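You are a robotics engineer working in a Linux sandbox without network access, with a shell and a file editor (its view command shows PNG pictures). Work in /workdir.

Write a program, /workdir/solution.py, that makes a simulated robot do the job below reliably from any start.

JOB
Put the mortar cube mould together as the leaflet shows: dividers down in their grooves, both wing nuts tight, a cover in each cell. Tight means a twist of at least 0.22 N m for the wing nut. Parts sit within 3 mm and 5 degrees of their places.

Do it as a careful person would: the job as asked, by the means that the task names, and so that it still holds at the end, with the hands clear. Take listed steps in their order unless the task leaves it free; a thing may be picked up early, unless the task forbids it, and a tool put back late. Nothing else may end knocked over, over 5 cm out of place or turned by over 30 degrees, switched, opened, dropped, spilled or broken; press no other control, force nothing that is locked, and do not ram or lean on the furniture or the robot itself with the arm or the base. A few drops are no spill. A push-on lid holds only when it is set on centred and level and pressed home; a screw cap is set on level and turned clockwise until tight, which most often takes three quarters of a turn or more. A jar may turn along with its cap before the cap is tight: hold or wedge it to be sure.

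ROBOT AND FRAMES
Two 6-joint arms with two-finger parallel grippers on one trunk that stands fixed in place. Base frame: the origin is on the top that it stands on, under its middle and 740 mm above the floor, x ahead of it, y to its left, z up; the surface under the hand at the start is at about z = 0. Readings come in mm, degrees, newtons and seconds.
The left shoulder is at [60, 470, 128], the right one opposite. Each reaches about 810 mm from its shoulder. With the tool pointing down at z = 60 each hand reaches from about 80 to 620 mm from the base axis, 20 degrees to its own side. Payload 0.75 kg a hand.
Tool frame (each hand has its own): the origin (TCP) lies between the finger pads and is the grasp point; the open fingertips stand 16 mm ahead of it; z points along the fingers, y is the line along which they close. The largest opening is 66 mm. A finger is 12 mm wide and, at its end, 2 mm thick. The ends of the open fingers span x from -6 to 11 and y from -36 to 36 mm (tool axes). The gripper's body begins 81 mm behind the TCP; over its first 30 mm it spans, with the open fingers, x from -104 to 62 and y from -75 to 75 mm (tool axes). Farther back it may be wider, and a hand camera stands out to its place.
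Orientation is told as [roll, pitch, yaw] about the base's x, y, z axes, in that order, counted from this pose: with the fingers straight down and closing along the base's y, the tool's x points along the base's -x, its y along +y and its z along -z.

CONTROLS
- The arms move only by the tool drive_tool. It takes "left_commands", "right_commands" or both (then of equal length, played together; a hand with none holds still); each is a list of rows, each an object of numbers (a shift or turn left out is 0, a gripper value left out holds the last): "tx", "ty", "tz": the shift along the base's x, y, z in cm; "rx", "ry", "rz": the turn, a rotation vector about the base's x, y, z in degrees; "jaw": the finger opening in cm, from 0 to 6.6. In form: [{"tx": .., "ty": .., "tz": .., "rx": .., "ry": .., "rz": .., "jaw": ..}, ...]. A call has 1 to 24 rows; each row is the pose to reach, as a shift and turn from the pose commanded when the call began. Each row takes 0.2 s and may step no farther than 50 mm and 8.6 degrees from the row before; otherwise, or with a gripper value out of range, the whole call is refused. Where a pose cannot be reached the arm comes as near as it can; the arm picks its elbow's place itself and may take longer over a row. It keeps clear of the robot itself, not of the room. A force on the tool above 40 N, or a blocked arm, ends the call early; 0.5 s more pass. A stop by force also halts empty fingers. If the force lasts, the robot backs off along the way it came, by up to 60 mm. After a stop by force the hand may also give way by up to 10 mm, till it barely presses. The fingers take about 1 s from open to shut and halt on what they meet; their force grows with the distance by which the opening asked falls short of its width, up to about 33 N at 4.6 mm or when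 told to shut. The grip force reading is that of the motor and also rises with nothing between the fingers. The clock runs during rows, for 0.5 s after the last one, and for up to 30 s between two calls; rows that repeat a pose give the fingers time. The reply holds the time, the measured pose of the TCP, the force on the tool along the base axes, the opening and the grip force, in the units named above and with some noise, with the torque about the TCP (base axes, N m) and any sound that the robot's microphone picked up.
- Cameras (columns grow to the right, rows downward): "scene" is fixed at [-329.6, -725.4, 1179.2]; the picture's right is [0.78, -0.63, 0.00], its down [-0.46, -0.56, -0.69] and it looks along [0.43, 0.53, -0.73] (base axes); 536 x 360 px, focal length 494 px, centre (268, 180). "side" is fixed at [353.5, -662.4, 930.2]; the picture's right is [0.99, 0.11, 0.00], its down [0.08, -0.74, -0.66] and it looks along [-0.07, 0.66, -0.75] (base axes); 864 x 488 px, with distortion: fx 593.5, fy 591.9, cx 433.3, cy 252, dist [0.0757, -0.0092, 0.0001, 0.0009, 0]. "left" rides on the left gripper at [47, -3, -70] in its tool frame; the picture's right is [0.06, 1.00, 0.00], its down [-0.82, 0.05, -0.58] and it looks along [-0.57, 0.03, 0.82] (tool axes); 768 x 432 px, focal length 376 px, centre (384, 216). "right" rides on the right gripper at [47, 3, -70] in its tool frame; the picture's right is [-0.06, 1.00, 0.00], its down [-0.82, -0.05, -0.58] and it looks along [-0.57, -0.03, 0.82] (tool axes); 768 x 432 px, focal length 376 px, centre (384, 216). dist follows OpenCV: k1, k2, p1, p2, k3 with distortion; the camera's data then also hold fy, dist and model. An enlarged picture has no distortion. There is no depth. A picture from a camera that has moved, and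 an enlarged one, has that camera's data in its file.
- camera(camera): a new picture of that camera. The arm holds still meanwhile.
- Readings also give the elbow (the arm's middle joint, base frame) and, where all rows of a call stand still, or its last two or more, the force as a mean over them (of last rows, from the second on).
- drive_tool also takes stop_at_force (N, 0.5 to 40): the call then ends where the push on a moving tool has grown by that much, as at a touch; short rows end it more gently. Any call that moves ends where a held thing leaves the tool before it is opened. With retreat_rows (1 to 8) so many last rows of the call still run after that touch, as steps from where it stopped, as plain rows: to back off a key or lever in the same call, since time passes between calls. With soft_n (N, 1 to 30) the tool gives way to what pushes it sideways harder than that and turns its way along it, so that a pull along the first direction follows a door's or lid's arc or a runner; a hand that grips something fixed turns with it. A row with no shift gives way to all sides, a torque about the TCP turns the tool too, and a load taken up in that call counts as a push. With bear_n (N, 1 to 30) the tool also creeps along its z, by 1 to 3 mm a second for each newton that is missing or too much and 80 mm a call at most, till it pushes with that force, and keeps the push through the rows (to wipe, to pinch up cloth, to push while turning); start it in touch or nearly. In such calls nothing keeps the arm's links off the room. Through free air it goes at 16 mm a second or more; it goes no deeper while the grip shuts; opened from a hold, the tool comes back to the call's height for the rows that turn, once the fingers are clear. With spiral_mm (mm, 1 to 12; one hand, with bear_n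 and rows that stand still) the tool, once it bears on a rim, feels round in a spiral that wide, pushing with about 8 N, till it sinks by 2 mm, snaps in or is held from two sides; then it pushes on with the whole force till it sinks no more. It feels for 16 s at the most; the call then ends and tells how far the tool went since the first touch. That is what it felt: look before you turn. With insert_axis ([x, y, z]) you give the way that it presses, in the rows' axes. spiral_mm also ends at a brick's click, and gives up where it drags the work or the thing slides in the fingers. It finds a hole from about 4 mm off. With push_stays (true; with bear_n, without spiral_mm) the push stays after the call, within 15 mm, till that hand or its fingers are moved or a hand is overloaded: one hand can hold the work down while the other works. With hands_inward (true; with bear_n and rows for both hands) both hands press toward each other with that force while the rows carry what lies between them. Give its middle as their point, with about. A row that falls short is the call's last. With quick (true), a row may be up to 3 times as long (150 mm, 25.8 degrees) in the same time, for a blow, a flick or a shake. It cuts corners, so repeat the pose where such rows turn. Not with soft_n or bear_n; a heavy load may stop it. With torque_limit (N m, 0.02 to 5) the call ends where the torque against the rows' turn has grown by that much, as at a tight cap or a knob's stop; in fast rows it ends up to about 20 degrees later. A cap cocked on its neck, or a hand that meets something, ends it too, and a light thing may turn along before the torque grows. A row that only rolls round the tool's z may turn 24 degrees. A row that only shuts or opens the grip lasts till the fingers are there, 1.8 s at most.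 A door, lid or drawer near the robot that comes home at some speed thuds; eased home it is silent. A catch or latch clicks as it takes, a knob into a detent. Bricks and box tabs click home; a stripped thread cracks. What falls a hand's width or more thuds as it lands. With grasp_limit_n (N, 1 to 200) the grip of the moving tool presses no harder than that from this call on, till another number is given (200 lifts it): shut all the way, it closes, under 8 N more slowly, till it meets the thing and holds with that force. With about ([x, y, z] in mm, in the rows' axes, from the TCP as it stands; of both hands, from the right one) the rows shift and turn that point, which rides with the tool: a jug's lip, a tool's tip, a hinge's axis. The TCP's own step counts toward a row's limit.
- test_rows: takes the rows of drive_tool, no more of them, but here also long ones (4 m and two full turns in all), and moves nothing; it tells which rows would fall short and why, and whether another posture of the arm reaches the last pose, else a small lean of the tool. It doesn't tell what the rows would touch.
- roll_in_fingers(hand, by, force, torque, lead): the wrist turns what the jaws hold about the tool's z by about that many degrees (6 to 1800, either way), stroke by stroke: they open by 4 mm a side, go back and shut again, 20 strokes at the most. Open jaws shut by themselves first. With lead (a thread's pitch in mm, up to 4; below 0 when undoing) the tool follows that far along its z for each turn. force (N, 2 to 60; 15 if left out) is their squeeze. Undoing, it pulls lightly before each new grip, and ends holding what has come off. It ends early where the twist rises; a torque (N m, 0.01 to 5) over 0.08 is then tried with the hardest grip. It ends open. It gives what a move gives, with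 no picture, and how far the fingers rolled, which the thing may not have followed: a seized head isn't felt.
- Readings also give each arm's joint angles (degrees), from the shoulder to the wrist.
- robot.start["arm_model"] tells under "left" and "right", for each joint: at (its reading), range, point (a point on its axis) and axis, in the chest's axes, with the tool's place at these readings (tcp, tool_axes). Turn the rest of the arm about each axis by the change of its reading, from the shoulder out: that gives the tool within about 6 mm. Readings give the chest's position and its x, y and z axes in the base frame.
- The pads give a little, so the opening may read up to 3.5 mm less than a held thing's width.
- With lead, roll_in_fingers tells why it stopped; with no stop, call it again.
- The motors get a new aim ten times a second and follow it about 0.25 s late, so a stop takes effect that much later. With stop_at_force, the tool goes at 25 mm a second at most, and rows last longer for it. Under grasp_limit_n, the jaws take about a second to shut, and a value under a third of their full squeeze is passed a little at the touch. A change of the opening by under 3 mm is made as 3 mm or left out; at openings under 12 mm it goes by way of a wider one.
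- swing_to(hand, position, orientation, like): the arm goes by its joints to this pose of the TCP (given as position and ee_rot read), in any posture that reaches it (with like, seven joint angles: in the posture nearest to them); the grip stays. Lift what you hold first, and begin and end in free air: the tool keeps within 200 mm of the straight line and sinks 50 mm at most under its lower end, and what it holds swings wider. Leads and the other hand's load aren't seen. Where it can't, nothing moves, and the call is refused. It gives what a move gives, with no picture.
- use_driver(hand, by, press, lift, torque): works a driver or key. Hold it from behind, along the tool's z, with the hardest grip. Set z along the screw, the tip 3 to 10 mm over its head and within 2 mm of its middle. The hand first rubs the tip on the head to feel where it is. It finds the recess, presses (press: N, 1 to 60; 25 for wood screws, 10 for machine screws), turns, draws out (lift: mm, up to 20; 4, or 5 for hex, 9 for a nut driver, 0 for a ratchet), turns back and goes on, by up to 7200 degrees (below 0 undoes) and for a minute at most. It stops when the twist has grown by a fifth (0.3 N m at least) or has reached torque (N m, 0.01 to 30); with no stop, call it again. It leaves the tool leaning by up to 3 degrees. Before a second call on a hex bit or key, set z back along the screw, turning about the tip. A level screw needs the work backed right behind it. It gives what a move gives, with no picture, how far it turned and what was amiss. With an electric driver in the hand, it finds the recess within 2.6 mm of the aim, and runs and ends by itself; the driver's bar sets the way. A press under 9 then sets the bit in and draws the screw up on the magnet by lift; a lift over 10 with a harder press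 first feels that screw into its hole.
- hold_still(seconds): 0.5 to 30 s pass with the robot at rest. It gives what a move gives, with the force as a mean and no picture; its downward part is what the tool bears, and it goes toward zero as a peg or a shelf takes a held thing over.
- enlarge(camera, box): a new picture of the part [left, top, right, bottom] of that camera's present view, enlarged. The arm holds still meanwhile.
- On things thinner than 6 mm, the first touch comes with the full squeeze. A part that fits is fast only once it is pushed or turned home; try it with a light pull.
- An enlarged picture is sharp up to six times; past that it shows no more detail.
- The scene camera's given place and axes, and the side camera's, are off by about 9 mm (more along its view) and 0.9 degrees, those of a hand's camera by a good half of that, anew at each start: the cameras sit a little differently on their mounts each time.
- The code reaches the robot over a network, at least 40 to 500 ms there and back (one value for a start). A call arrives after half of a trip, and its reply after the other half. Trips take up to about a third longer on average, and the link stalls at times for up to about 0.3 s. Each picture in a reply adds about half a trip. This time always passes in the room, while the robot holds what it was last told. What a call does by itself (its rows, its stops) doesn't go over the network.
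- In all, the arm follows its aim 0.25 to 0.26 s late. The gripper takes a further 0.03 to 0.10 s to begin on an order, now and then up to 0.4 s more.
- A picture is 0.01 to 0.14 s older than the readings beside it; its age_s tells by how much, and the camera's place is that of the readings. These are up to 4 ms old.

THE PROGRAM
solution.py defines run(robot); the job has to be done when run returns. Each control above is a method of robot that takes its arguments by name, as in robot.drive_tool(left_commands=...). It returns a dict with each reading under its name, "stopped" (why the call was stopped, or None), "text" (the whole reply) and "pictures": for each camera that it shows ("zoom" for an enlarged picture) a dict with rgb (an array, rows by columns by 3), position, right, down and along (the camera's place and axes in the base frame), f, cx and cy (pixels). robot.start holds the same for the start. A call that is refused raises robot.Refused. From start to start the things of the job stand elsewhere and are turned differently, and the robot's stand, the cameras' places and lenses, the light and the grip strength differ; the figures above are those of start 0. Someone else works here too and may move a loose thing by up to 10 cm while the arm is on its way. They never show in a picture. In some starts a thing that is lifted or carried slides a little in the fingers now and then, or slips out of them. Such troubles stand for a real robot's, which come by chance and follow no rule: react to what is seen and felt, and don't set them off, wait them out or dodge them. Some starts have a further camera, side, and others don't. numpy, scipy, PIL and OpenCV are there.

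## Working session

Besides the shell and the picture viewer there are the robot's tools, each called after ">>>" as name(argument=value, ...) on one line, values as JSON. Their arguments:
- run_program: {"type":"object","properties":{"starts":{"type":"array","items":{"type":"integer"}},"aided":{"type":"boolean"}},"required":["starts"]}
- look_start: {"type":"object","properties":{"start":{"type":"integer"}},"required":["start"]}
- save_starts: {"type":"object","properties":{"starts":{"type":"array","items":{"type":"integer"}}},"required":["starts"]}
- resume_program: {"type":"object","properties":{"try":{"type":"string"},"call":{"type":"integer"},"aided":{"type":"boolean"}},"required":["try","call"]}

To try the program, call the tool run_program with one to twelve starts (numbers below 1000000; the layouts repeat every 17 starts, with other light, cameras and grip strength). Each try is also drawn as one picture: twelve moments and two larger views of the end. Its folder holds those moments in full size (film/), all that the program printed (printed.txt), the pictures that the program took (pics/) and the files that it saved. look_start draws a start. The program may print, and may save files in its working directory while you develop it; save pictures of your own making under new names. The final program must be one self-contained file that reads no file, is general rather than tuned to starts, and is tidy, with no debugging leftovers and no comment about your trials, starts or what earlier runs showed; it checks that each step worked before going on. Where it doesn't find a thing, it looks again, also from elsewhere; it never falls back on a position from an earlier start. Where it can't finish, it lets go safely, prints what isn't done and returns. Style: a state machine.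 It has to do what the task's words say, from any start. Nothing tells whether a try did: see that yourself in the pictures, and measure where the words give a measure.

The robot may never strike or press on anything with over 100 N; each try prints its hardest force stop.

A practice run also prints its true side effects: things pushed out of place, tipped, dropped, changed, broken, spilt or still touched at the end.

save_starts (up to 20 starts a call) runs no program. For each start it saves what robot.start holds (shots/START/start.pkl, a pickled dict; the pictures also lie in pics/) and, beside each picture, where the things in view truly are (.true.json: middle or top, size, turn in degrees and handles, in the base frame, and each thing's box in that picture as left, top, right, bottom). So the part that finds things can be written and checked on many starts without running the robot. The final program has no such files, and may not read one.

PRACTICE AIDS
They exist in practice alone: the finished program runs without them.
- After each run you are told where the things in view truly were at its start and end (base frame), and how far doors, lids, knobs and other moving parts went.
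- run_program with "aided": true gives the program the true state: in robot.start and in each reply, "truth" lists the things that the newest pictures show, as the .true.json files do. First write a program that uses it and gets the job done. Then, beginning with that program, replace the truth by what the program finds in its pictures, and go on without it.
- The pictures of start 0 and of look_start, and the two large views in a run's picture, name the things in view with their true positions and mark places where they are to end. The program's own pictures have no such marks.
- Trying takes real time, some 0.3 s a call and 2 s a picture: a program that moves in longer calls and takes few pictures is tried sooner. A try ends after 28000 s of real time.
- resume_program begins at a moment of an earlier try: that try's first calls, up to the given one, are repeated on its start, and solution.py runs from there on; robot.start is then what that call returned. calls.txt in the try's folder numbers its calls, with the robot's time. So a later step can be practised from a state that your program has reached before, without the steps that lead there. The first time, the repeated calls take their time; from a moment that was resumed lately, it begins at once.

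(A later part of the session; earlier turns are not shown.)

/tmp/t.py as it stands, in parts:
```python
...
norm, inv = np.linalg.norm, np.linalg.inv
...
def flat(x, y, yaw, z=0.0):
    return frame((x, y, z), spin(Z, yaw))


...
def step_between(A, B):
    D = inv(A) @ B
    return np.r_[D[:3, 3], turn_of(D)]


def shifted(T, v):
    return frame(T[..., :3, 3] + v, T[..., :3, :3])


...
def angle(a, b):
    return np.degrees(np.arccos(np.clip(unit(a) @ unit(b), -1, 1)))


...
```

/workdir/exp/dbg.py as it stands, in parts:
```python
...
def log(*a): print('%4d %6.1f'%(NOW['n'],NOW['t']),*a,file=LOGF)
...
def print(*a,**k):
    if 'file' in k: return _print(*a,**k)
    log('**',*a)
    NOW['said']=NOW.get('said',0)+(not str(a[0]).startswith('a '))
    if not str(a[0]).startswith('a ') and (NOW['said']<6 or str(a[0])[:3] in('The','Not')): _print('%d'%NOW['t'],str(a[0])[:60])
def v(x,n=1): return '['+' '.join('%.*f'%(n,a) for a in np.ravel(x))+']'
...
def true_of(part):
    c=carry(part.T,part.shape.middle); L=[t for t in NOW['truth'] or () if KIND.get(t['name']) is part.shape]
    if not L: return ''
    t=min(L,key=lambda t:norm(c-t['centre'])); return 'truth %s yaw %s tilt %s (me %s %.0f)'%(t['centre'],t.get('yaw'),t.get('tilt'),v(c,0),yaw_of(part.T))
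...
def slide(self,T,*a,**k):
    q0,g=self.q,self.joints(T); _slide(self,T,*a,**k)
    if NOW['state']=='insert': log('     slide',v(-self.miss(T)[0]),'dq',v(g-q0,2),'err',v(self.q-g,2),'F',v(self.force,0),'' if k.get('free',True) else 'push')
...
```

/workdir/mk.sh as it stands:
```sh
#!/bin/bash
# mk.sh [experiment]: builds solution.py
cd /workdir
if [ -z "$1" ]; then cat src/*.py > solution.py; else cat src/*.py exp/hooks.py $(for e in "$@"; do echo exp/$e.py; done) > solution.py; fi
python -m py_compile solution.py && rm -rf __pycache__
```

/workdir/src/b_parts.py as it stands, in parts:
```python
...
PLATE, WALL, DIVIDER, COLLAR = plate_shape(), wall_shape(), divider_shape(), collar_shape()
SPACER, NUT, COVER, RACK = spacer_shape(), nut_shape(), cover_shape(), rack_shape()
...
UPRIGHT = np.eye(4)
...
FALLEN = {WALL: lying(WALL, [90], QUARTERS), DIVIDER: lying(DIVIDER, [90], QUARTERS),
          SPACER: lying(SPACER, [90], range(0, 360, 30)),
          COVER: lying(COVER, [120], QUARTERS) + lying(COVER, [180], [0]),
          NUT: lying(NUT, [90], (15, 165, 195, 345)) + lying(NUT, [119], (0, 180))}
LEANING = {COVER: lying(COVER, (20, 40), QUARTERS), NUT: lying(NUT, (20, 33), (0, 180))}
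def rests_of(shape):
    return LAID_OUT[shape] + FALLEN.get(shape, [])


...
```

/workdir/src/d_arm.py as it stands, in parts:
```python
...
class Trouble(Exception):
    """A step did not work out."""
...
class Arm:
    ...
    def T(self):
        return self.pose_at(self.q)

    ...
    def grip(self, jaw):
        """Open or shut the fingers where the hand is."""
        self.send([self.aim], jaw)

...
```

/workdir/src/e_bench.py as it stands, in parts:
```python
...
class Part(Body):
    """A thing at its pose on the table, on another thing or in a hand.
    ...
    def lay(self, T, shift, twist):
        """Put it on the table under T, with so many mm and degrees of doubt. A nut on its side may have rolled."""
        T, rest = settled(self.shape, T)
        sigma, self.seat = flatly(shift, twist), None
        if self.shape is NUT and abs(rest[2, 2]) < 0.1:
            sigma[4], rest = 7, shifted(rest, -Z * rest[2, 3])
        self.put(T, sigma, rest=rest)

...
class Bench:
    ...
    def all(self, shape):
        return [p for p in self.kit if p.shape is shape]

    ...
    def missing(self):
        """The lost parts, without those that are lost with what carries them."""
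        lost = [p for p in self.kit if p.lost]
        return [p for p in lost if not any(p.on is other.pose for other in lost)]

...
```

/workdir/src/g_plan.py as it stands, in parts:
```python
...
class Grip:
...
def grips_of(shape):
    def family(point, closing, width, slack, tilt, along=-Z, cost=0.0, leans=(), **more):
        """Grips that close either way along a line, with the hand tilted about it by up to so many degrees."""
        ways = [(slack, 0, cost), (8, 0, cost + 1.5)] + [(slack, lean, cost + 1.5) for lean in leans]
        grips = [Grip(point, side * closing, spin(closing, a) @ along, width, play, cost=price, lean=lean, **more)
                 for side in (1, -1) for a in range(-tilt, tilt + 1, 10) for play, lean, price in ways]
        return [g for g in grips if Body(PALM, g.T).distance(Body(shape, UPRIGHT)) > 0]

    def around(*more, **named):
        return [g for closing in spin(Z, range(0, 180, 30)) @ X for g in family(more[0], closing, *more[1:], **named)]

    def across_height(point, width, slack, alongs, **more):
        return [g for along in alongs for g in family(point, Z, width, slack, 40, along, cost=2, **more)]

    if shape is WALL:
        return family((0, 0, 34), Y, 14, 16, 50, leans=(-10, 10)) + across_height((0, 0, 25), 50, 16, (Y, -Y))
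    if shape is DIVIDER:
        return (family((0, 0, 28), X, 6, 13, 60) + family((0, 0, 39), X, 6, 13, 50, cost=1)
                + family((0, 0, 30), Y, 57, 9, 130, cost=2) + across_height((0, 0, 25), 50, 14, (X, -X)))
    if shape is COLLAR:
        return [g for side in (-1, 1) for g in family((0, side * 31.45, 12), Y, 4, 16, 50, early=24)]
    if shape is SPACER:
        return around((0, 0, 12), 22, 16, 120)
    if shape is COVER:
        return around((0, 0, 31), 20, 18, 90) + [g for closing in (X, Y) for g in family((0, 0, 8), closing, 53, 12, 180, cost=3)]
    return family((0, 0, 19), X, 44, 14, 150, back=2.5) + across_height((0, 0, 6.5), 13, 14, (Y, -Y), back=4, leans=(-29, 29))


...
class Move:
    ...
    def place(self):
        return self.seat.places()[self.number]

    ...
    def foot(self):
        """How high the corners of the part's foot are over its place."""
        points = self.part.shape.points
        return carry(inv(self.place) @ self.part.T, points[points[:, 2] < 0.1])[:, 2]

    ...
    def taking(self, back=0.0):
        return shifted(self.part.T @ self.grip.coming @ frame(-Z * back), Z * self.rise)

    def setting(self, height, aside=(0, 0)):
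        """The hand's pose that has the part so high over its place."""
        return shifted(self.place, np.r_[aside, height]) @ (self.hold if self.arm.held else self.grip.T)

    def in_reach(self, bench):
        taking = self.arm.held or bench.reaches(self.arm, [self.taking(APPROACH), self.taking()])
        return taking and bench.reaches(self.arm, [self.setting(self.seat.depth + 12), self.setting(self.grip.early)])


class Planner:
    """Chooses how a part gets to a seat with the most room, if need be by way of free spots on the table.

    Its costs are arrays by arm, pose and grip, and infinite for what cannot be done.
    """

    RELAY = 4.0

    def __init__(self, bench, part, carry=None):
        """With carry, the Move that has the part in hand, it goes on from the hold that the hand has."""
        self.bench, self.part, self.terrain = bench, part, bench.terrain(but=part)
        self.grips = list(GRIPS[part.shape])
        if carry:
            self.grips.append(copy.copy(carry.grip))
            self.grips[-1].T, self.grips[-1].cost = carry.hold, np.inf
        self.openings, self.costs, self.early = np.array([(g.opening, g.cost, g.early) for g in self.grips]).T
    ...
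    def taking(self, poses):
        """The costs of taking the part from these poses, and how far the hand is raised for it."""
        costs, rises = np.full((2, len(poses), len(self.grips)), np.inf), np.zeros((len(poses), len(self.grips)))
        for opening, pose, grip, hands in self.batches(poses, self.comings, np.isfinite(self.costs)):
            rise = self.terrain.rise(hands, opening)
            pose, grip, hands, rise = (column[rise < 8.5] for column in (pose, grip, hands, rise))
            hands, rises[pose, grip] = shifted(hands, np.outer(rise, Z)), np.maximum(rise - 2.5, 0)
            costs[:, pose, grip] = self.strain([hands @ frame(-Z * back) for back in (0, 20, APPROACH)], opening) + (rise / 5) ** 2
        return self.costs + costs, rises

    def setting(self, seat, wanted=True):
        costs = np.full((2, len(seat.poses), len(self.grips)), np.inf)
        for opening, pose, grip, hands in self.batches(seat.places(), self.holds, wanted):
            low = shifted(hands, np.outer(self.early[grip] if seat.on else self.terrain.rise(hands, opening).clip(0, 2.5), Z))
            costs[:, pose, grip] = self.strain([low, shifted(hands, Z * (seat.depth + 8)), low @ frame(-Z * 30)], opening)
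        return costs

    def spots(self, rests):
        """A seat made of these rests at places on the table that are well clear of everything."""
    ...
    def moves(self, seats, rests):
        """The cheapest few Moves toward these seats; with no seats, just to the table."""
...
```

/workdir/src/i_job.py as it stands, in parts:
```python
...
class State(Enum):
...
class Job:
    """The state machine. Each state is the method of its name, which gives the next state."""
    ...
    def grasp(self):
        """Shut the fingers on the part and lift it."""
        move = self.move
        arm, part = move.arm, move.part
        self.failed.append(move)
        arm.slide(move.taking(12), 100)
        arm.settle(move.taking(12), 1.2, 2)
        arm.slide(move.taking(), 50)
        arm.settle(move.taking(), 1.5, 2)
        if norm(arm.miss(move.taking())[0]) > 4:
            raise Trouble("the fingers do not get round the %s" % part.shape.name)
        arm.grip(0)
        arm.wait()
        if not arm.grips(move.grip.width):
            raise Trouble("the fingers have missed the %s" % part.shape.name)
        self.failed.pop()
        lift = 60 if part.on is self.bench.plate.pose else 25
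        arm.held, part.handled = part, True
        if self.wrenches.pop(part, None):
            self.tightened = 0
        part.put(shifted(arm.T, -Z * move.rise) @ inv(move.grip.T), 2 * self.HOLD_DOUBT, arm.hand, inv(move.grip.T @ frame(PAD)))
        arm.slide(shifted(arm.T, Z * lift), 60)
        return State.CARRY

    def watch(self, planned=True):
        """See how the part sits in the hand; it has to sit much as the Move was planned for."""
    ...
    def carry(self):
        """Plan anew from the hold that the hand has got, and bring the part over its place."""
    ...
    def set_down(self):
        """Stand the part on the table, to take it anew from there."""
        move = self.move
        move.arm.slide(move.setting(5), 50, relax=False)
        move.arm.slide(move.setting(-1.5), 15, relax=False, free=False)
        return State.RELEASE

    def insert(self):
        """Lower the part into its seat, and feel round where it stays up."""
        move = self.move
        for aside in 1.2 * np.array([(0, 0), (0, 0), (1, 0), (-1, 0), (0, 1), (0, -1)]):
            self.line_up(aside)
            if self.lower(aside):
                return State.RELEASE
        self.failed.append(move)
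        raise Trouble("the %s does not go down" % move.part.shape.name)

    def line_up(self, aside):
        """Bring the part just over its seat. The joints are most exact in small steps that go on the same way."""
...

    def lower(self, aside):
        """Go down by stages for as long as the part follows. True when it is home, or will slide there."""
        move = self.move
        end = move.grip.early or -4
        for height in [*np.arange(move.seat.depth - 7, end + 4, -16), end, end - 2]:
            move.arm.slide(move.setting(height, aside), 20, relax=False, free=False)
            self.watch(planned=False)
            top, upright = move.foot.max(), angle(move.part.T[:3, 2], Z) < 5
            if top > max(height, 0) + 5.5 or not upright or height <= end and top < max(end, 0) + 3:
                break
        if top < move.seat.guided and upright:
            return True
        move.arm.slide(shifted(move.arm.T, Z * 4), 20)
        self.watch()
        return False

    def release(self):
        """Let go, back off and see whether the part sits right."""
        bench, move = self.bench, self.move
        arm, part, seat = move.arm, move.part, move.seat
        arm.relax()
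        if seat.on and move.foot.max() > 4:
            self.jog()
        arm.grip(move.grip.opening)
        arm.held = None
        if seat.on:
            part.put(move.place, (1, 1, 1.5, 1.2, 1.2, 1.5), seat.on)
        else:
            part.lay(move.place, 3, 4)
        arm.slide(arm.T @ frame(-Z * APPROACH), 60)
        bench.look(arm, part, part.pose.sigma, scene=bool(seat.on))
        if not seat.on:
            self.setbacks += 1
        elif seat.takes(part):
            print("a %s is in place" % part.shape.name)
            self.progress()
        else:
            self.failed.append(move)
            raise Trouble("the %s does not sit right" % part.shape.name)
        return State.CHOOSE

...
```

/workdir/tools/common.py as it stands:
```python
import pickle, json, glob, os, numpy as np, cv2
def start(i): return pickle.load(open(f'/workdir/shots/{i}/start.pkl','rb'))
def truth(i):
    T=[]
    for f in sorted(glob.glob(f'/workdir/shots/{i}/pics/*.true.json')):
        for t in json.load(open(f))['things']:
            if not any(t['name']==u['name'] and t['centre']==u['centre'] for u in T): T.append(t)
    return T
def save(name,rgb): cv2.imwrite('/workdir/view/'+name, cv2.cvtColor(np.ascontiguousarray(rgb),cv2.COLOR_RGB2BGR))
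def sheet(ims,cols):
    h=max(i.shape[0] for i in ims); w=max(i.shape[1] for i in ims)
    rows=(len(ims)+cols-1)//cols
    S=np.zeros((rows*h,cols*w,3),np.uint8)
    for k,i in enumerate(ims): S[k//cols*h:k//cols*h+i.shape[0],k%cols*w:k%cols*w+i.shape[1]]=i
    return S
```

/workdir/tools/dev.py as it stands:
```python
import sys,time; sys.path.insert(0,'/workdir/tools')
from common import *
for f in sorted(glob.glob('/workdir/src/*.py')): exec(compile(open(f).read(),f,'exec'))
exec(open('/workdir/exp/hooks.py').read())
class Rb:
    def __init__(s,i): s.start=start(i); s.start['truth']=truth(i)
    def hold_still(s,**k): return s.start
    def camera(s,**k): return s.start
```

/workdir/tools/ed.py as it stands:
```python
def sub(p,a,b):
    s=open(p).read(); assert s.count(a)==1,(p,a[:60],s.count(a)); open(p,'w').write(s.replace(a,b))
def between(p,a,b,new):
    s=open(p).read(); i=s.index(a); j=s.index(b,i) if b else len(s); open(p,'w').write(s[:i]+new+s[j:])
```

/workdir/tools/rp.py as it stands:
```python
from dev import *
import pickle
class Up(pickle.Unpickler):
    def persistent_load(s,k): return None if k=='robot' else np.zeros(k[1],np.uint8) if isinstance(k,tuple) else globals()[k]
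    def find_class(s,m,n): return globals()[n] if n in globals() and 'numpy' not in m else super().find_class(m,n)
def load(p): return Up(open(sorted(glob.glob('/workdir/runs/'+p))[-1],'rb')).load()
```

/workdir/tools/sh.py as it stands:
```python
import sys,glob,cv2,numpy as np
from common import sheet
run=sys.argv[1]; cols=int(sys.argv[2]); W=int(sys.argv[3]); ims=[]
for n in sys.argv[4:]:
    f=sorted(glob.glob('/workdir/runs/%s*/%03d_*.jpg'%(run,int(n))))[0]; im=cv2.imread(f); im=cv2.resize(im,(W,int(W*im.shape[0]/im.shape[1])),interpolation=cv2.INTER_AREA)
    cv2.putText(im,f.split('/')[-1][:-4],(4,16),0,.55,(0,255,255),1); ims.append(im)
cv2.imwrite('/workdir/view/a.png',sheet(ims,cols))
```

```bash
cd /workdir; python - <<'E'
import sys; sys.path.insert(0,'tools')
from ed import *
p='src/i_job.py'
between(p,"        for aside in 1.2 * np.array(","                return State.RELEASE",'''        for attempt, aside in enumerate(0.9 * np.array([(0, 0), (0, 0), (0, 0), (1, 0), (-1, 0), (0, 1), (0, -1)])):
            self.line_up(aside)
            if (move.part.shape is not DIVIDER or self.probe(aside, 3.5 + attempt / 2)) and self.lower(aside):
''')
sub(p,'''                return State.RELEASE
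        self.failed.append(move)''','''                return State.RELEASE
            move.arm.slide(shifted(move.arm.T, Z * 4), 20)
            self.watch()
        self.failed.append(move)''')
between(p,"    def lower(self, aside):","    def release(",'''    def probe(self, aside, depth):
        """Dip a part with blunt edges by a few mm, so that it hardly presses if it catches. True when it has entered."""
        move = self.move
        move.arm.slide(move.setting(move.seat.depth - depth, aside), 15, relax=False, free=False)
        self.watch(planned=False)
        return move.foot.max() < move.seat.depth - 1.1

    def lower(self, aside):
        """Go down by stages for as long as the part follows. True when it is home, or will slide there."""
        move = self.move
        end = move.grip.early or -4
        for height in [*np.arange(min(move.seat.depth, move.foot.max()) - 7, end + 4, -16), end, end - 2]:
            move.arm.slide(move.setting(height, aside), 20, relax=False, free=False)
            self.watch(planned=False)
            top, upright = move.foot.max(), angle(move.part.T[:3, 2], Z) < 5
            if top > max(height, 0) + 5.5 or not upright or height <= end and top < max(end, 0) + 3:
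                break
        return top < move.seat.guided and upright

''')
E
sed -i 's/LYING if s is NUT.*else np.eye(4)/np.eye(4)/' exp/hooks.py
cd tools; time (OMP_NUM_THREADS=1 python t20.py 0 1 2 3 4 5 6 7 8 > /tmp/a.txt 2>&1 & OMP_NUM_THREADS=1 python t20.py 9 10 11 12 13 14 15 16 > /tmp/b.txt 2>&1; wait); cat /tmp/a.txt /tmp/b.txt | sed 's/ | W[lr] t[0-9]* q[0-9]* span[0-9]*//g' | cut -c1-420
```

```text
0 div l c3.6 t10/10 q143/96 | div l c3.6 t10/10 q142/72 | col r c3.3 t30/30 q122/57 E | win r c5.1 t30/60 q105/94 | win* l c15.1 t10/5 q102/99 | win l c7.3 t33/60 q112/120
1 wal l c9.1 t22/20 q42/57 L | div l c3.3 t10/10 q115/95 | div l c3.5 t10/10 q112/68 | col r c3.8 t40/40 q117/60 E | spa r c2.8 t10/10 q91/61 | spa* r c6.9 t10/10 q126/68 | win* l c9.6 t0/57 q114/136 | win* r c10.6 t20/37 q71/102
2 wal* r c8.1 t20/20 q55/105 | div l c3.5 t10/10 q139/82 | div l c5.2 t20/20 q138/55 | win l c4.4 t40/50 q134/102 | win l c5.8 t30/60 q102/75
3 div l c3.3 t10/10 q129/92 | div l c4.5 t20/20 q109/61 | spa l c3.5 t20/20 q60/101 | spa r c3.6 t20/20 q101/91 | win* r c13.0 t0/57 q50/131 | win* l c16.4 t20/9 q72/138 | win* l c10.5 t39/47 q121/120
4 wal r c3.3 t30/30 q65/53 | div l c3.5 t10/10 q133/96 | div l c3.4 t10/10 q134/77 | col r c5.6 t30/30 q114/54 E | spa r c2.8 t10/10 q120/67 | win* r c8.6 t20/37 q66/90 | win* r c15.3 t10/5 q95/64 | win l c6.8 t42/50 q125/114
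5 div l c3.4 t10/10 q131/97 | div l c3.5 t10/10 q127/71 | col r c2.9 t30/30 q113/58 E | spa l c3.1 t20/20 q142/102 | win* r c14.0 t10/5 q99/105 | win r c6.8 t33/60 q86/93 | win* r c16.1 t30/15 q67/121 | win l c7.7 t42/50 q84/111
6 wal l c3.4 t30/30 q53/122 | div l c3.3 t10/10 q124/107 | div l c3.4 t10/10 q129/79 | col r c5.3 t30/30 q126/49 E | spa r c2.7 t10/10 q81/61 | spa l c3.1 t20/20 q94/106 | win r c4.2 t40/50 q112/80 | win* l c10.0 t0/57 q101/132
7 div l c3.5 t10/10 q128/89 | div l c3.9 t10/10 q132/60 | win r c5.0 t30/60 q105/90 | win* r c18.0 t20/5 q55/110 | win r c7.8 t33/60 q104/54
8 div l c3.6 t10/10 q143/107 | div l c3.6 t10/10 q144/124 | col l c5.1 t40/40 q46/112 E | spa* r c7.3 t20/20 q70/64 | win l c4.3 t40/50 q116/107 | win* r c8.6 t10/47 q59/66
9 wal* r c7.3 t20/20 q59/87 | div l c3.5 t10/10 q134/96 | div l c6.1 t20/20 q128/52 | win r c5.3 t50/40 q141/89 | win* r c16.7 t29/15 q76/107 L | win l c7.0 t42/50 q88/110
10 wal* r c8.3 t20/20 q62/89 | wal l c2.5 t20/20 q52/103 | div l c3.5 t10/10 q125/112 | div l c3.9 t10/10 q126/133 | spa* r c8.2 t0/0 q112/82 | spa l c3.2 t20/20 q76/128 | win r c4.4 t40/50 q101/66 | win r c5.8 t30/60 q101/67
11 wal r c6.4 t31/30 q136/57 L | div l c3.5 t10/10 q140/103 | div l c3.5 t10/10 q140/81 | col r c2.9 t30/30 q118/58 E | spa r c3.2 t20/20 q94/81 | win* r c8.7 t10/47 q90/101 | win* l c10.5 t0/57 q117/128
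12 wal* r c7.0 t10/10 q67/91 | div l c4.2 t20/20 q139/107 | div l c4.7 t20/20 q144/62 | spa l c3.3 t20/20 q69/99 | win* r c9.1 t0/57 q67/111 | win* l c14.6 t0/15 q68/78 | win l c6.8 t42/50 q117/105
13 wal* r c7.8 t10/10 q52/66 | div l c3.4 t10/10 q110/84 | div l c4.5 t20/20 q134/62 | spa l c2.7 t10/10 q111/96 | win* l c9.0 t10/47 q116/87 | win r c14.8 t30/60 q61/49 N
14 wal l c3.0 t30/30 q56/68 | div l c3.5 t10/10 q105/90 | NO WAY IS FOUND TO TAKE A DIVIDER TO ITS PLACE
15 div l c3.4 t10/10 q119/86 | div l c4.4 t20/20 q120/59 | spa* r c7.0 t10/10 q68/93 | win* r c9.7 t0/57 q110/110 | win* r c14.6 t20/5 q104/103 | win l c6.9 t42/50 q100/105
16 wal l c3.8 t30/30 q48/121 | div l c3.4 t10/10 q129/104 | div l c3.7 t10/10 q126/83 | col r c5.1 t30/30 q116/64 E | win* r c10.8 t10/47 q82/105 | win* r c14.9 t20/5 q80/72 | win l c7.7 t33/60 q50/123
real	4m9.498s
user	7m22.969s
sys	0m4.968s
```

```bash
cd /workdir; python - <<'E'
import sys; sys.path.insert(0,'tools')
from ed import *
p='src/g_plan.py'
sub(p,"""(family((0, 0, 28), X, 6, 13, 60) + family((0, 0, 39), X, 6, 13, 50, cost=1)
""","""(family((0, 0, 28), X, 6, 13, 60) + family((0, 0, 28), X, 6, 13, 40, cost=0.5, early=15)
                + family((0, 0, 39), X, 6, 13, 50, cost=1.5, early=12)
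""")
E
cat > exp/walk.py <<'E'
RNG=np.random.default_rng(SEED if 'SEED' in globals() else 1); W=dict(k=0,rests=None,t=time.time())
def upv(T): return '%3.0f/%4.0f'%(angle(T[2,:3],Z),np.degrees(np.arctan2(T[2,0],T[2,1])))
def choose(self):
    b=self.bench; self.setbacks=0; self.failed=[]
    if b.missing():
        if W.get('sought'): return State.DONE
        W['sought']=True; return State.SEEK
    W['sought']=False
    if W['k']>=len(CYCLES): return State.DONE
    shape,index,rests,pick=CYCLES[W['k']]; W['k']+=1; W['rests']=rests; part=b.all(shape)[index]
    P=Planner(b,part); ok=np.array([bool(pick(g,part)) for g in P.grips]); P.start=np.where(ok,P.start,np.inf)
    for m in sorted(P.moves([],rests),key=lambda m:m.cost)[:10]:
        if m.in_reach(b):
            self.move=m; log('WALK',W['k'],shape.name,'from',upv(part.T),'to',upv(m.place),m.arm.name,'w',m.grip.width,'open',m.grip.opening,'tilt %.0f/%.0f rise %.1f cost %.1f'%(angle(m.taking()[:3,2],-Z),angle(m.setting(0)[:3,2],-Z),m.rise,m.cost),'real %.0f'%(time.time()-W['t'])); return State.REACH
    log('WALK',W['k'],'no move from',upv(part.T)); return State.CHOOSE
def plan(self,planners,seats):
    m=self.move; log('WALK   hold off',v(step_between(m.grip.T,m.hold)),'gap',m.arm.gap)
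    for rests in (W['rests'],rests_of(m.part.shape)):
        for m in sorted(planners[0].moves([],rests),key=lambda m:m.cost)[:10]:
            if m.in_reach(self.bench): self.move=m; return
    raise Trouble('no way')
_rel=Job.release
def release(self):
    m=self.move; log('WALK   at release',upv(m.part.T),'wanted',upv(m.place),'lowest %.1f'%carry(m.part.T,m.part.shape.points)[:,2].min()); r=_rel(self)
    log('WALK   ->',upv(m.part.T),'lost'*m.part.lost,'sup %.2f'%m.part.support,'moved %.1f'%norm((m.part.middle-carry(m.place,m.part.shape.middle))[:2]),true_of(m.part)); return r
Job.choose,Job.plan,Job.release=choose,plan,release
Job.finish=lambda self:None
def hand_tilt(g,part): return angle((part.T@g.T)[:3,2],-Z)
def hold_angle(g): return angle(g.T[:3,2],-Z)
E
cat > exp/e23.py <<'E'
RESUME='/workdir/runs/038_start77/job_0207_choose.pkl'
for p_ in [0]: Part.handled=False
ROLLED,TIP,LEAN=FALLEN[NUT][:4],FALLEN[NUT][4:],LEANING[NUT][2:]
def tip(h): return lambda g,p: g.width==44 and abs(hold_angle(g)-h)<6
anyg=lambda g,p:True
hub=lambda g,p:g.width==13
CYCLES=[(NUT,0,r,k) for r,k in [(ROLLED,anyg),(ROLLED,tip(90)),(ROLLED,tip(70)),(ROLLED,tip(60)),(ROLLED,tip(50)),(TIP,tip(90)),(TIP,tip(120)),(TIP,tip(100)),(ROLLED,hub),(ROLLED,tip(60)),(TIP,tip(80)),(LEAN,tip(80)),(LEAN,tip(10)),(ROLLED,tip(50)),(ROLLED,tip(50)),(LEAN,tip(80))]]
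E
./mk.sh dbg walk e23
```

```text
(no output)
```

>>> resume_program(try="038_start77", call=207, aided=true)

```text
start 77: the program ran to its end; ended at 574 s after 135 calls; force stops 0; side effects: none; picture: runs/041_start77/film.png
truly, at the start (base frame, mm): mould plate middle [358.0, 43.0, 49.0], turned -91.0 degrees; mould wall middle [390.0, 430.0, 25.0], turned -107.0 degrees; mould wall middle [476.0, -33.0, 25.0], turned 72.0 degrees; divider middle [284.0, 482.0, 31.0], turned -88.0 degrees; divider middle [285.0, 446.0, 31.0], turned -88.0 degrees; divider middle [287.0, 410.0, 31.0], turned -88.0 degrees; divider middle [288.0, 374.0, 31.0], turned -88.0 degrees; filling collar middle [335.0, -202.0, 10.0], turned 0.0 degrees; spacer middle [257.0, 35.0, 10.0], turned -97.0 degrees; spacer middle [156.0, -131.0, 10.0], turned 86.0 degrees; cell cover middle [148.0, 191.0, 20.0], turned -121.0 degrees; cell cover middle [62.0, 270.0, 20.0], turned 79.0 degrees; cell cover middle [315.0, 265.0, 20.0], turned -35.0 degrees; wing nut middle [234.0, -89.0, 9.0], turned -16.0 degrees; wing nut middle [423.0, -280.0, 9.0], turned -31.0 degrees; pier brick middle [438.0, -359.0, 17.0], turned 93.0 degrees
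truly, at the end (base frame, mm): mould plate middle [358.0, 43.0, 49.0], turned -91.0 degrees; mould wall middle [326.0, 43.0, 39.0], turned 89.0 degrees; mould wall middle [391.0, 42.0, 39.0], turned -91.0 degrees; divider middle [284.0, 482.0, 31.0], turned -88.0 degrees; divider middle [285.0, 446.0, 31.0], turned -88.0 degrees; divider middle [287.0, 410.0, 31.0], turned -88.0 degrees; divider middle [288.0, 374.0, 31.0], turned -88.0 degrees; filling collar middle [335.0, -202.0, 10.0], turned 0.0 degrees; spacer middle [257.0, 35.0, 10.0], turned -97.0 degrees; spacer middle [156.0, -131.0, 10.0], turned 86.0 degrees; cell cover middle [148.0, 191.0, 20.0], turned -121.0 degrees; cell cover middle [62.0, 270.0, 20.0], turned 79.0 degrees; cell cover middle [315.0, 265.0, 20.0], turned -35.0 degrees; wing nut middle [473.0, -111.0, 12.0], turned 0.0 degrees; wing nut middle [423.0, -280.0, 9.0], turned -31.0 degrees; pier brick middle [438.0, -359.0, 17.0], turned 93.0 degrees
```

```bash
cd /workdir; grep -E "WALK|\*\*|Error|LOST|discover" runs/041_start77/log.txt | cut -c1-5,13-170
```

```text
 211 WALK 1 wing nut from  90/  -0 to  90/  15 right w 13 open 27 tilt 10/5 rise 0.0 cost 3.0 real 6
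 225 WALK   hold off [0.2 -0.3 1.4 -0.3 0.3 0.5] gap 11.8
 233 WALK   at release  90/  15 wanted  90/  15 lowest 0.1
 237 WALK   ->  90/  16  sup 0.91 moved 1.5 truth [473.0, -121.0, 9.0] yaw 90.0 tilt 90 (me [451 -150 9] 90)
 237 WALK 2 no move from  90/  16
 237 WALK 3 no move from  90/  16
 237 WALK 4 no move from  90/  16
 237 WALK 5 no move from  90/  16
 237 WALK 6 no move from  90/  16
 239 WALK 7 wing nut from  90/  16 to 119/   0 right w 44 open 58 tilt 34/1 rise 5.7 cost 4.9 real 46
 251 WALK   hold off [-4.4 -0.6 -6.5 -0.8 -0.8 2.5] gap 42.6
 258 WALK   at release 119/   0 wanted 119/   0 lowest 0.1
 262 WALK   -> 119/   0  sup 0.93 moved 0.9 truth [471.0, -122.0, 8.0] yaw 0.0 tilt 119 (me [450 -151 8] 1)
 262 WALK 8 no move from 119/   0
 264 WALK 9 wing nut from 119/   0 to  90/  15 right w 13 open 27 tilt 29/15 rise 0.0 cost 3.8 real 65
 278 WALK   hold off [-1.2 0.3 -1.6 0.5 -0.8 2.0] gap 11.8
 284 WALK   at release  90/ -15 wanted  90/ -15 lowest 0.4
 288 WALK   ->  90/ -17  sup 0.83 moved 1.3 truth [471.0, -121.0, 9.0] yaw -90.0 tilt 90 (me [449 -149 9] -90)
 288 WALK 10 no move from  90/ -17
 288 WALK 11 no move from  90/ -17
 290 WALK 12 wing nut from  90/ -17 to  33/   0 right w 44 open 58 tilt 19/47 rise 4.9 cost 5.3 real 90
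 305 WALK   hold off [0.8 0.4 -7.3 1.2 1.1 0.8] gap 42.6
 312 WALK   at release  33/   0 wanted  33/   0 lowest -0.5
 316 WALK   ->   0/   0  sup 0.83 moved 7.2 truth [472.0, -130.0, 12.0] yaw 179.0 tilt 0 (me [449 -157 12] 180)
 318 WALK 13 wing nut from   0/   0 to  33/   0 right w 44 open 58 tilt 10/23 rise 0.0 cost 1.3 real 110
 330 WALK   hold off [0.9 0.1 0.5 0.3 0.1 0.2] gap 42.9
 338 WALK   at release  33/   0 wanted  33/   0 lowest -1.3
 342 WALK   ->   0/   0  sup 0.83 moved 10.3 truth [473.0, -111.0, 12.0] yaw 0.0 tilt 0 (me [451 -140 12] -1)
 342 WALK 14 no move from   0/   0
 342 WALK 15 no move from   0/   0
 342 WALK 16 no move from   0/   0
```

```bash
cd /workdir; python - <<'E'
import sys; sys.path.insert(0,'tools')
from ed import *
sub('src/g_plan.py',"np.maximum(rise - 2.5, 0)","np.maximum(rise - 1, 0)")
sub('src/i_job.py',"""        arm.grip(0)
""","""        if move.rise:
            arm.slide(shifted(move.taking(), -Z * 3), 15, relax=False, free=False)
        arm.grip(0)
""")
sub('exp/walk.py',"P.start=np.where(ok,P.start,np.inf)","P.start=np.where(ok,P.start+RNG.uniform(0,3,P.start.shape),np.inf)")
sub('exp/walk.py',"planners[0].moves([],rests),key=lambda m:m.cost)","planners[0].moves([],rests),key=lambda m:m.cost+RNG.uniform(0,2)+norm(m.place[:2,3]-[250,-100])/100)")
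E
cat > exp/e23.py <<'E'
RESUME='/workdir/runs/038_start77/job_0207_choose.pkl'
Part.handled=False
ROLLED,TIP,LEAN=FALLEN[NUT][:4],FALLEN[NUT][4:],LEANING[NUT][2:]
tip=lambda g,p: g.width==44
steep=lambda g,p: g.width==44 and hand_tilt(g,p)>32
anyg=lambda g,p:True
CYCLES=[(NUT,0,r,k) for r,k in [(ROLLED,anyg),(ROLLED,tip),(ROLLED,steep),(ROLLED,steep),(TIP,steep),(TIP,tip),(TIP,steep),(ROLLED,steep),(ROLLED,steep),(ROLLED,tip)]]
w=lambda *a: lambda g,p: g.width in a
CYCLES+=[(DIVIDER,3,[UPRIGHT],w(6)),(DIVIDER,3,FALLEN[DIVIDER][1::2],w(57)),(DIVIDER,3,[UPRIGHT],w(57)),(DIVIDER,3,FALLEN[DIVIDER][1::2],w(57)),(DIVIDER,3,FALLEN[DIVIDER][::2],w(50)),(DIVIDER,3,[UPRIGHT],w(6))]
CYCLES+=[(SPACER,0,FALLEN[SPACER],anyg),(SPACER,0,[UPRIGHT],anyg),(COVER,0,FALLEN[COVER][:4],w(20)),(COVER,0,[UPRIGHT]+LEANING[COVER],w(20))]
E
./mk.sh dbg walk e23
```

```text
(no output)
```

>>> resume_program(try="038_start77", call=207, aided=true)

```text
start 77: the program ran to its end; ended at 763 s after 187 calls; force stops 0; side effects: none; picture: runs/042_start77/film.png
truly, at the start (base frame, mm): mould plate middle [358.0, 43.0, 49.0], turned -91.0 degrees; mould wall middle [390.0, 430.0, 25.0], turned -107.0 degrees; mould wall middle [476.0, -33.0, 25.0], turned 72.0 degrees; divider middle [284.0, 482.0, 31.0], turned -88.0 degrees; divider middle [285.0, 446.0, 31.0], turned -88.0 degrees; divider middle [287.0, 410.0, 31.0], turned -88.0 degrees; divider middle [288.0, 374.0, 31.0], turned -88.0 degrees; filling collar middle [335.0, -202.0, 10.0], turned 0.0 degrees; spacer middle [257.0, 35.0, 10.0], turned -97.0 degrees; spacer middle [156.0, -131.0, 10.0], turned 86.0 degrees; cell cover middle [148.0, 191.0, 20.0], turned -121.0 degrees; cell cover middle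 [62.0, 270.0, 20.0], turned 79.0 degrees; cell cover middle [315.0, 265.0, 20.0], turned -35.0 degrees; wing nut middle [234.0, -89.0, 9.0], turned -16.0 degrees; wing nut middle [423.0, -280.0, 9.0], turned -31.0 degrees; pier brick middle [438.0, -359.0, 17.0], turned 93.0 degrees
truly, at the end (base frame, mm): mould plate middle [358.0, 43.0, 49.0], turned -91.0 degrees; mould wall middle [326.0, 43.0, 39.0], turned 89.0 degrees; mould wall middle [391.0, 42.0, 39.0], turned -91.0 degrees; divider middle [212.0, 78.0, 25.0], turned 149.0 degrees; divider middle [285.0, 446.0, 31.0], turned -88.0 degrees; divider middle [287.0, 410.0, 31.0], turned -88.0 degrees; divider middle [288.0, 374.0, 31.0], turned -88.0 degrees; filling collar middle [335.0, -202.0, 10.0], turned 0.0 degrees; spacer middle [232.0, -141.0, 10.0], turned 52.0 degrees; spacer middle [156.0, -131.0, 10.0], turned 86.0 degrees; cell cover middle [148.0, 191.0, 20.0], turned -121.0 degrees; cell cover middle [235.0, 220.0, 20.0], turned -61.0 degrees; cell cover middle [315.0, 265.0, 20.0], turned -35.0 degrees; wing nut middle [212.0, -60.0, 8.0], turned 180.0 degrees; wing nut middle [423.0, -280.0, 9.0], turned -31.0 degrees; keystone middle [474.0, -780.0, 36.0], turned -95.0 degrees
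```

```bash
cd /workdir; grep -E "WALK|\*\*|Error|LOST|discover" runs/042_start77/log.txt | cut -c1-5,13-150 | sed 's/WALK //; s/wing nut/nut/; s/(me .*//'
```

```text
 211 1 nut from  90/  -0 to  90/ -15 right w 13 open 27 tilt 10/5 rise 0.0 cost 4.2 real 6
 226   hold off [0.7 -0.1 -0.8 0.7 0.2 -0.2] gap 11.5
 232   at release  90/ -15 wanted  90/ -15 lowest -0.5
 236   ->  90/ -20  sup 0.90 moved 0.6 truth [212.0, -61.0, 9.0] yaw -121.0 tilt 90 
 236 2 no move from  90/ -20
 236 3 no move from  90/ -20
 236 4 no move from  90/ -20
 236 5 no move from  90/ -20
 238 6 nut from  90/ -20 to 119/   0 right w 44 open 52 tilt 28/9 rise 7.4 cost 6.4 real 41
 249   hold off [3.1 -0.1 -6.3 -0.8 1.1 -0.6] gap 42.9
 255   at release 119/   0 wanted 119/   0 lowest -0.1
 259   -> 119/   0  sup 0.90 moved 0.8 truth [212.0, -60.0, 8.0] yaw 180.0 tilt 119 
 259 7 no move from 119/   0
 259 8 no move from 119/   0
 259 9 no move from 119/   0
 259 10 no move from 119/   0
 264 11 divider from   0/-159 to   0/   0 left w 6 open 19 tilt 0/0 rise 0.0 cost 1.5 real 74
 276   hold off [1.0 -0.3 0.2 0.9 -0.2 0.5] gap 5.4
 284   at release   0/  52 wanted   0/   0 lowest -1.5
 288   ->   0/   0  sup 0.62 moved 0.3 truth [214.0, 78.0, 25.0] yaw 60.0 tilt 0 
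 288 12 no move from   0/   0
 290 13 divider from   0/   0 to   0/   0 left w 57 open 66 tilt 0/0 rise 0.0 cost 4.2 real 98
 294   discover 1.1s [] missing ['divider'] 
 303   hold off [0.8 -0.2 0.1 -0.2 0.5 0.1] gap 56.3
 311   at release   0/ 142 wanted   0/   0 lowest -1.2
 315   ->   0/   0  sup 0.67 moved 0.8 truth [213.0, 79.0, 25.0] yaw -179.0 tilt 0 
 315 14 no move from   0/   0
 315 15 no move from   0/   0
 317 16 divider from   0/   0 to   0/   0 left w 6 open 19 tilt 10/10 rise 0.0 cost 1.1 real 123
 328   hold off [1.1 -0.1 -0.3 -1.2 0.3 0.1] gap 5.4
 334   at release   0/ 137 wanted   0/   0 lowest -0.4
 338   ->   0/   0  sup 0.68 moved 1.4 truth [212.0, 78.0, 25.0] yaw 149.0 tilt 0 
 338 17 no move from   0/   0
 341 18 spacer from   0/   0 to   0/   0 right w 22 open 38 tilt 0/0 rise 0.0 cost 1.8 real 159
 355   hold off [0.3 0.1 2.0 0.3 -0.1 -0.0] gap 19.5
 363   at release   0/-112 wanted   0/   0 lowest 0.0
 367   ->   0/   0  sup 0.80 moved 0.8 truth [232.0, -141.0, 10.0] yaw 52.0 tilt 0 
 367 19 no move from   0/   0
 372 20 cover from   0/   0 to  40/ 180 left w 20 open 38 tilt 30/10 rise 0.0 cost 1.9 real 211
 382   hold off [-0.6 -0.4 -1.2 -0.5 0.5 0.5] gap 18.2
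 390   at release  20/ 179 wanted  20/ 180 lowest -0.5
 394   ->   0/   0  sup 0.89 moved 2.5 truth [235.0, 220.0, 20.0] yaw -61.0 tilt 0 
```

```bash
cd /workdir; grep -E "^ (288|294|315|338) .*look" runs/042_start77/log.txt | cut -c1-220; python tools/sh.py 042_start77 2 700 $(grep -E "^ (288|294) .*look" runs/042_start77/log.txt | sed 's/.*look#\([0-9]*\).*/\1/')
```

```text
 288  498.8   look#19 x3 l hand [-0.0 -0.1 -1.4 -0.0 -0.2 0.0] sup [0.76 127.30] 0.5s | divider [0.3 0.0 0.0 0.0 0.0 0.7] sup [0.76 127.30 0.47] gap 19.2 truth [214.0, 78.0, 25.0] yaw 60.0 tilt 0 (me [190 50 25] -119)
 294  513.5   look#20 x3 l hand [-0.7 -1.4 0.3 -0.1 0.7 0.1] sup [0.81 1445.87] 1.1s | divider [-0.5 1.6 0.0 0.0 0.0 -0.6] sup [0.66 225.67 0.56] gap 65.9 truth [214.0, 78.0, 25.0] yaw 60.0 tilt 0 (me [192 49 25] -120)
 315  550.7   look#25 x3 l hand [-0.5 -0.3 -0.4 0.0 0.4 0.0] sup [0.76 605.62] 0.7s | divider [0.7 -0.4 0.0 0.0 0.0 1.0] sup [0.67 223.57 0.54] gap 65.9 truth [213.0, 79.0, 25.0] yaw -179.0 tilt 0 (me [191 50 25] 1)
 338  595.0   look#31 x3 l hand [-0.8 -0.7 0.4 -0.0 0.1 0.4] sup [0.84 825.01] 0.8s | divider [0.6 -1.2 0.0 0.0 0.0 -1.0] sup [0.68 130.04 0.61] gap 19.2 truth [212.0, 78.0, 25.0] yaw 149.0 tilt 0 (me [190 49 25] -31)
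```

View /workdir/view/a.png

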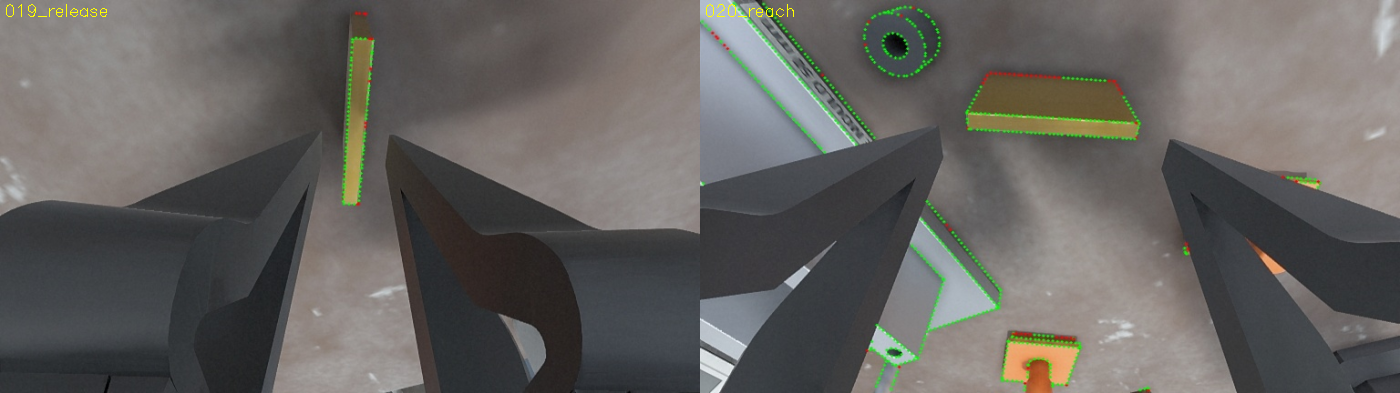

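```bash
cd /workdir; python - <<'E'
import sys; sys.path.insert(0,'tools')
from ed import *
p='src/g_plan.py'
sub(p,"column[rise < 8.5]","column[rise < self.RISE]")
sub(p,".clip(0, 2.5), Z))",".clip(0, self.RISE), Z))")
sub(p,"    RELAY = 4.0\n","    RELAY, RISE = 4.0, 10.5\n")
E
cat > tools/t28.py <<'E'
from rp import *
job=load('038_start77/job_0207*'); b=job.bench; b.reaches=lambda *a:True
for s,i in ((SPACER,0),(COVER,0),(DIVIDER,3)):
    p=b.all(s)[i]; t0=time.time(); P=Planner(b,p); sp=P.spots(FALLEN[s]); c=P.setting(sp)
    tilt=np.array([angle(g.T[:3,2],-Z) for g in P.grips]).round()
    print(s.name,len(P.grips),len(sp.poses),'start ok',sorted(set(tilt[np.isfinite(P.start).any((0,1))])),'set ok',sorted(set(tilt[np.isfinite(c).any((0,1))])),(c+P.start).min(),'%.1fs'%(time.time()-t0))
E
cd tools; OMP_NUM_THREADS=1 python t28.py | sed 's/np.float64//g; s/[()]//g; s/\.0//g'; grep -E "^ (338|341) " ../runs/042_start77/log.txt | cut -c1-200 | head
```

```text
spacer 600 576 start ok [0, 10, 20, 30] set ok [40, 50, 60, 70, 80, 90, 100, 110, 120] inf 11s
cover 752 228 start ok [20, 30, 40, 50, 60] set ok [60, 70, 80, 90, 100, 110, 120, 130, 140, 150, 160, 170, 180] inf 3.8s
divider 312 184 start ok [0, 10, 20, 30, 40, 50] set ok [30, 40, 50, 60, 70, 80, 90, 100, 110, 120, 130] 5.555575682679745 1.9s
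 338  595.0   look#31 x3 l hand [-0.8 -0.7 0.4 -0.0 0.1 0.4] sup [0.84 825.01] 0.8s | divider [0.6 -1.2 0.0 0.0 0.0 -1.0] sup [0.68 130.04 0.61] gap 19.2 truth [212.0, 78.0, 25.0] yaw 149.0 tilt 0 (me
 338  595.0 WALK   ->   0/   0  sup 0.68 moved 1.4 truth [212.0, 78.0, 25.0] yaw 149.0 tilt 0 (me [190 49 25] -31)
 338  595.0 WALK 17 no move from   0/   0
 341  611.5 WALK 18 spacer from   0/   0 to   0/   0 right w 22 open 38 tilt 0/0 rise 0.0 cost 1.8 real 159
 341  611.5 REACH
```

```bash
cd /workdir; sed -n 96,135p runs/038_start80/log.txt | cut -c1-260 | grep -v look; cat runs/03[38]_*/log.txt | grep "   test" | sed 's/.*test //' | sed 's/[0-9]\+/N/g' | cut -c1-150 | sort | uniq -c | sort -rn | head
```

```text
 181  338.6   plan divider left at [133 280 6] -> seat [353 161 14] tilt 10/10 q3 136/103 cost 2.8 early 18 0.2s
 181  338.6 REACH
 184  350.8 GRASP
 190  362.9 CARRY
 193  362.9   plan divider left at [132 281 31] -> SPOT [190 50 0] tilt 11/10 q3 134/94 cost 7.1 early 18 1.7s
 197  373.6 SET_DOWN
 198  382.2 RELEASE
 204  387.4   plan divider left at [191 50 0] -> seat [352 161 14] tilt 10/10 q3 94/103 cost 2.5 early 18 0.1s
 204  387.4 REACH
 206  390.6   discover 0.3s [] missing ['divider'] 
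 206  390.6 GRASP
 214  406.1 CARRY
 217  406.1   plan divider left at [191 51 27] -> SPOT [190 50 0] tilt 9/11 q3 92/94 cost 7.2 early 18 1.2s
 220  412.9 SET_DOWN
 221  419.4 RELEASE
 227  424.2   plan divider left at [189 47 0] -> seat [352 161 14] tilt 10/10 q3 93/103 cost 2.5 early 18 0.2s
 227  424.2 REACH
 229  427.5   discover 0.3s [] missing ['divider'] 
 229  427.5 GRASP
 234  438.4 CARRY
 237  438.4   plan divider left at [189 49 26] -> seat [352 161 14] tilt 9/11 q3 91/103 cost 1.8 early 18 0.0s
 240  447.0 INSERT
 241  454.3      slide [-0.6 -1.4 0.8] dq [0.37 -0.07 0.64 -0.21 -0.23 0.93] err [-0.11 0.06 -0.22 -0.19 0.18 0.15] F [10 -11 0] 
 242  455.4      slide [-0.1 1.0 -2.3] dq [0.11 0.14 0.64 0.15 -0.79 -0.05] err [0.10 -0.01 0.48 -0.06 -0.48 -0.00] F [1 -2 4] 
 245  463.0      slide [0.2 -0.1 -0.0] dq [-0.17 0.15 -0.28 -0.19 0.04 0.17] err [-0.08 0.24 -0.38 0.27 0.46 -0.11] F [-10 11 -6] 
 246  464.2      slide [-0.2 -0.8 1.1] dq [0.09 -0.09 0.67 -0.31 -0.89 0.18] err [0.04 -0.31 0.30 -0.37 -0.53 0.53] F [13 -12 -1] 
 247  465.7      slide [-0.5 1.3 -1.5] dq [-0.04 -0.22 -1.37 0.49 2.11 -0.80] err [0.03 -0.04 0.34 0.12 -0.15 -0.17] F [-3 1 -9] 
 248  466.9      slide [0.4 0.2 0.9] dq [-0.03 0.24 0.08 -0.16 -0.47 0.27] err [0.07 0.15 -0.42 0.01 0.56 -0.26] F [-1 2 3] 
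```

```bash
cd /workdir; grep -c "test" runs/042_start77/log.txt; grep -h "test" runs/0[34]*/log.txt | cut -c1-250 | head -5; cat > tools/t28.py <<'E'
from rp import *
job=load('042_start77/job_0264*'); b=job.bench; b.reaches=lambda *a:True
p=b.all(DIVIDER)[3]; p.lay(flat(190,50,60),1,1); s=DIVIDER
P=Planner(b,p); sp=P.spots(FALLEN[s][1::2]); c=P.setting(sp)
for k,g in enumerate(P.grips):
    if g.width==57 and g.opening==66 and k%2==0: print(round(angle(g.T[:3,2],-Z)),P.start[:,0,k].round(1),c[:,:,k].min(1).round(1))
E
cd tools; ls ../runs/042_start77/*.pkl | head -3; sed -i "s#042_start77/job_0264#038_start77/job_0207#" t28.py; OMP_NUM_THREADS=1 python t28.py | head -28
```

```text
0
../runs/042_start77/job_0224_carry.pkl
../runs/042_start77/job_0247_carry.pkl
../runs/042_start77/job_0274_carry.pkl
130 [inf inf] [1.7 2. ]
120 [inf inf] [1.1 1.2]
110 [inf inf] [0.7 0.8]
100 [inf inf] [0.4 0.5]
90 [inf inf] [0.4 0.5]
80 [inf inf] [0.5 0.5]
70 [inf inf] [0.7 0.7]
60 [inf inf] [1.1 1.2]
50 [inf inf] [2.2 3. ]
40 [inf inf] [inf inf]
30 [inf inf] [inf inf]
20 [inf inf] [inf inf]
10 [ 3. inf] [inf inf]
0 [2.6 6.5] [inf inf]
10 [2.6 inf] [inf inf]
20 [2.8 inf] [inf inf]
30 [3.2 inf] [inf inf]
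40 [6.3 inf] [3.2 3.5]
50 [inf inf] [1.7 1.8]
60 [inf inf] [1.1 1.2]
70 [inf inf] [0.7 0.7]
80 [inf inf] [0.4 0.5]
90 [inf inf] [0.4 0.5]
100 [inf inf] [0.4 0.5]
110 [inf inf] [0.7 0.8]
120 [inf inf] [1.1 1.2]
130 [inf inf] [2.2 2.8]
130 [inf inf] [2.2 2.8]
```

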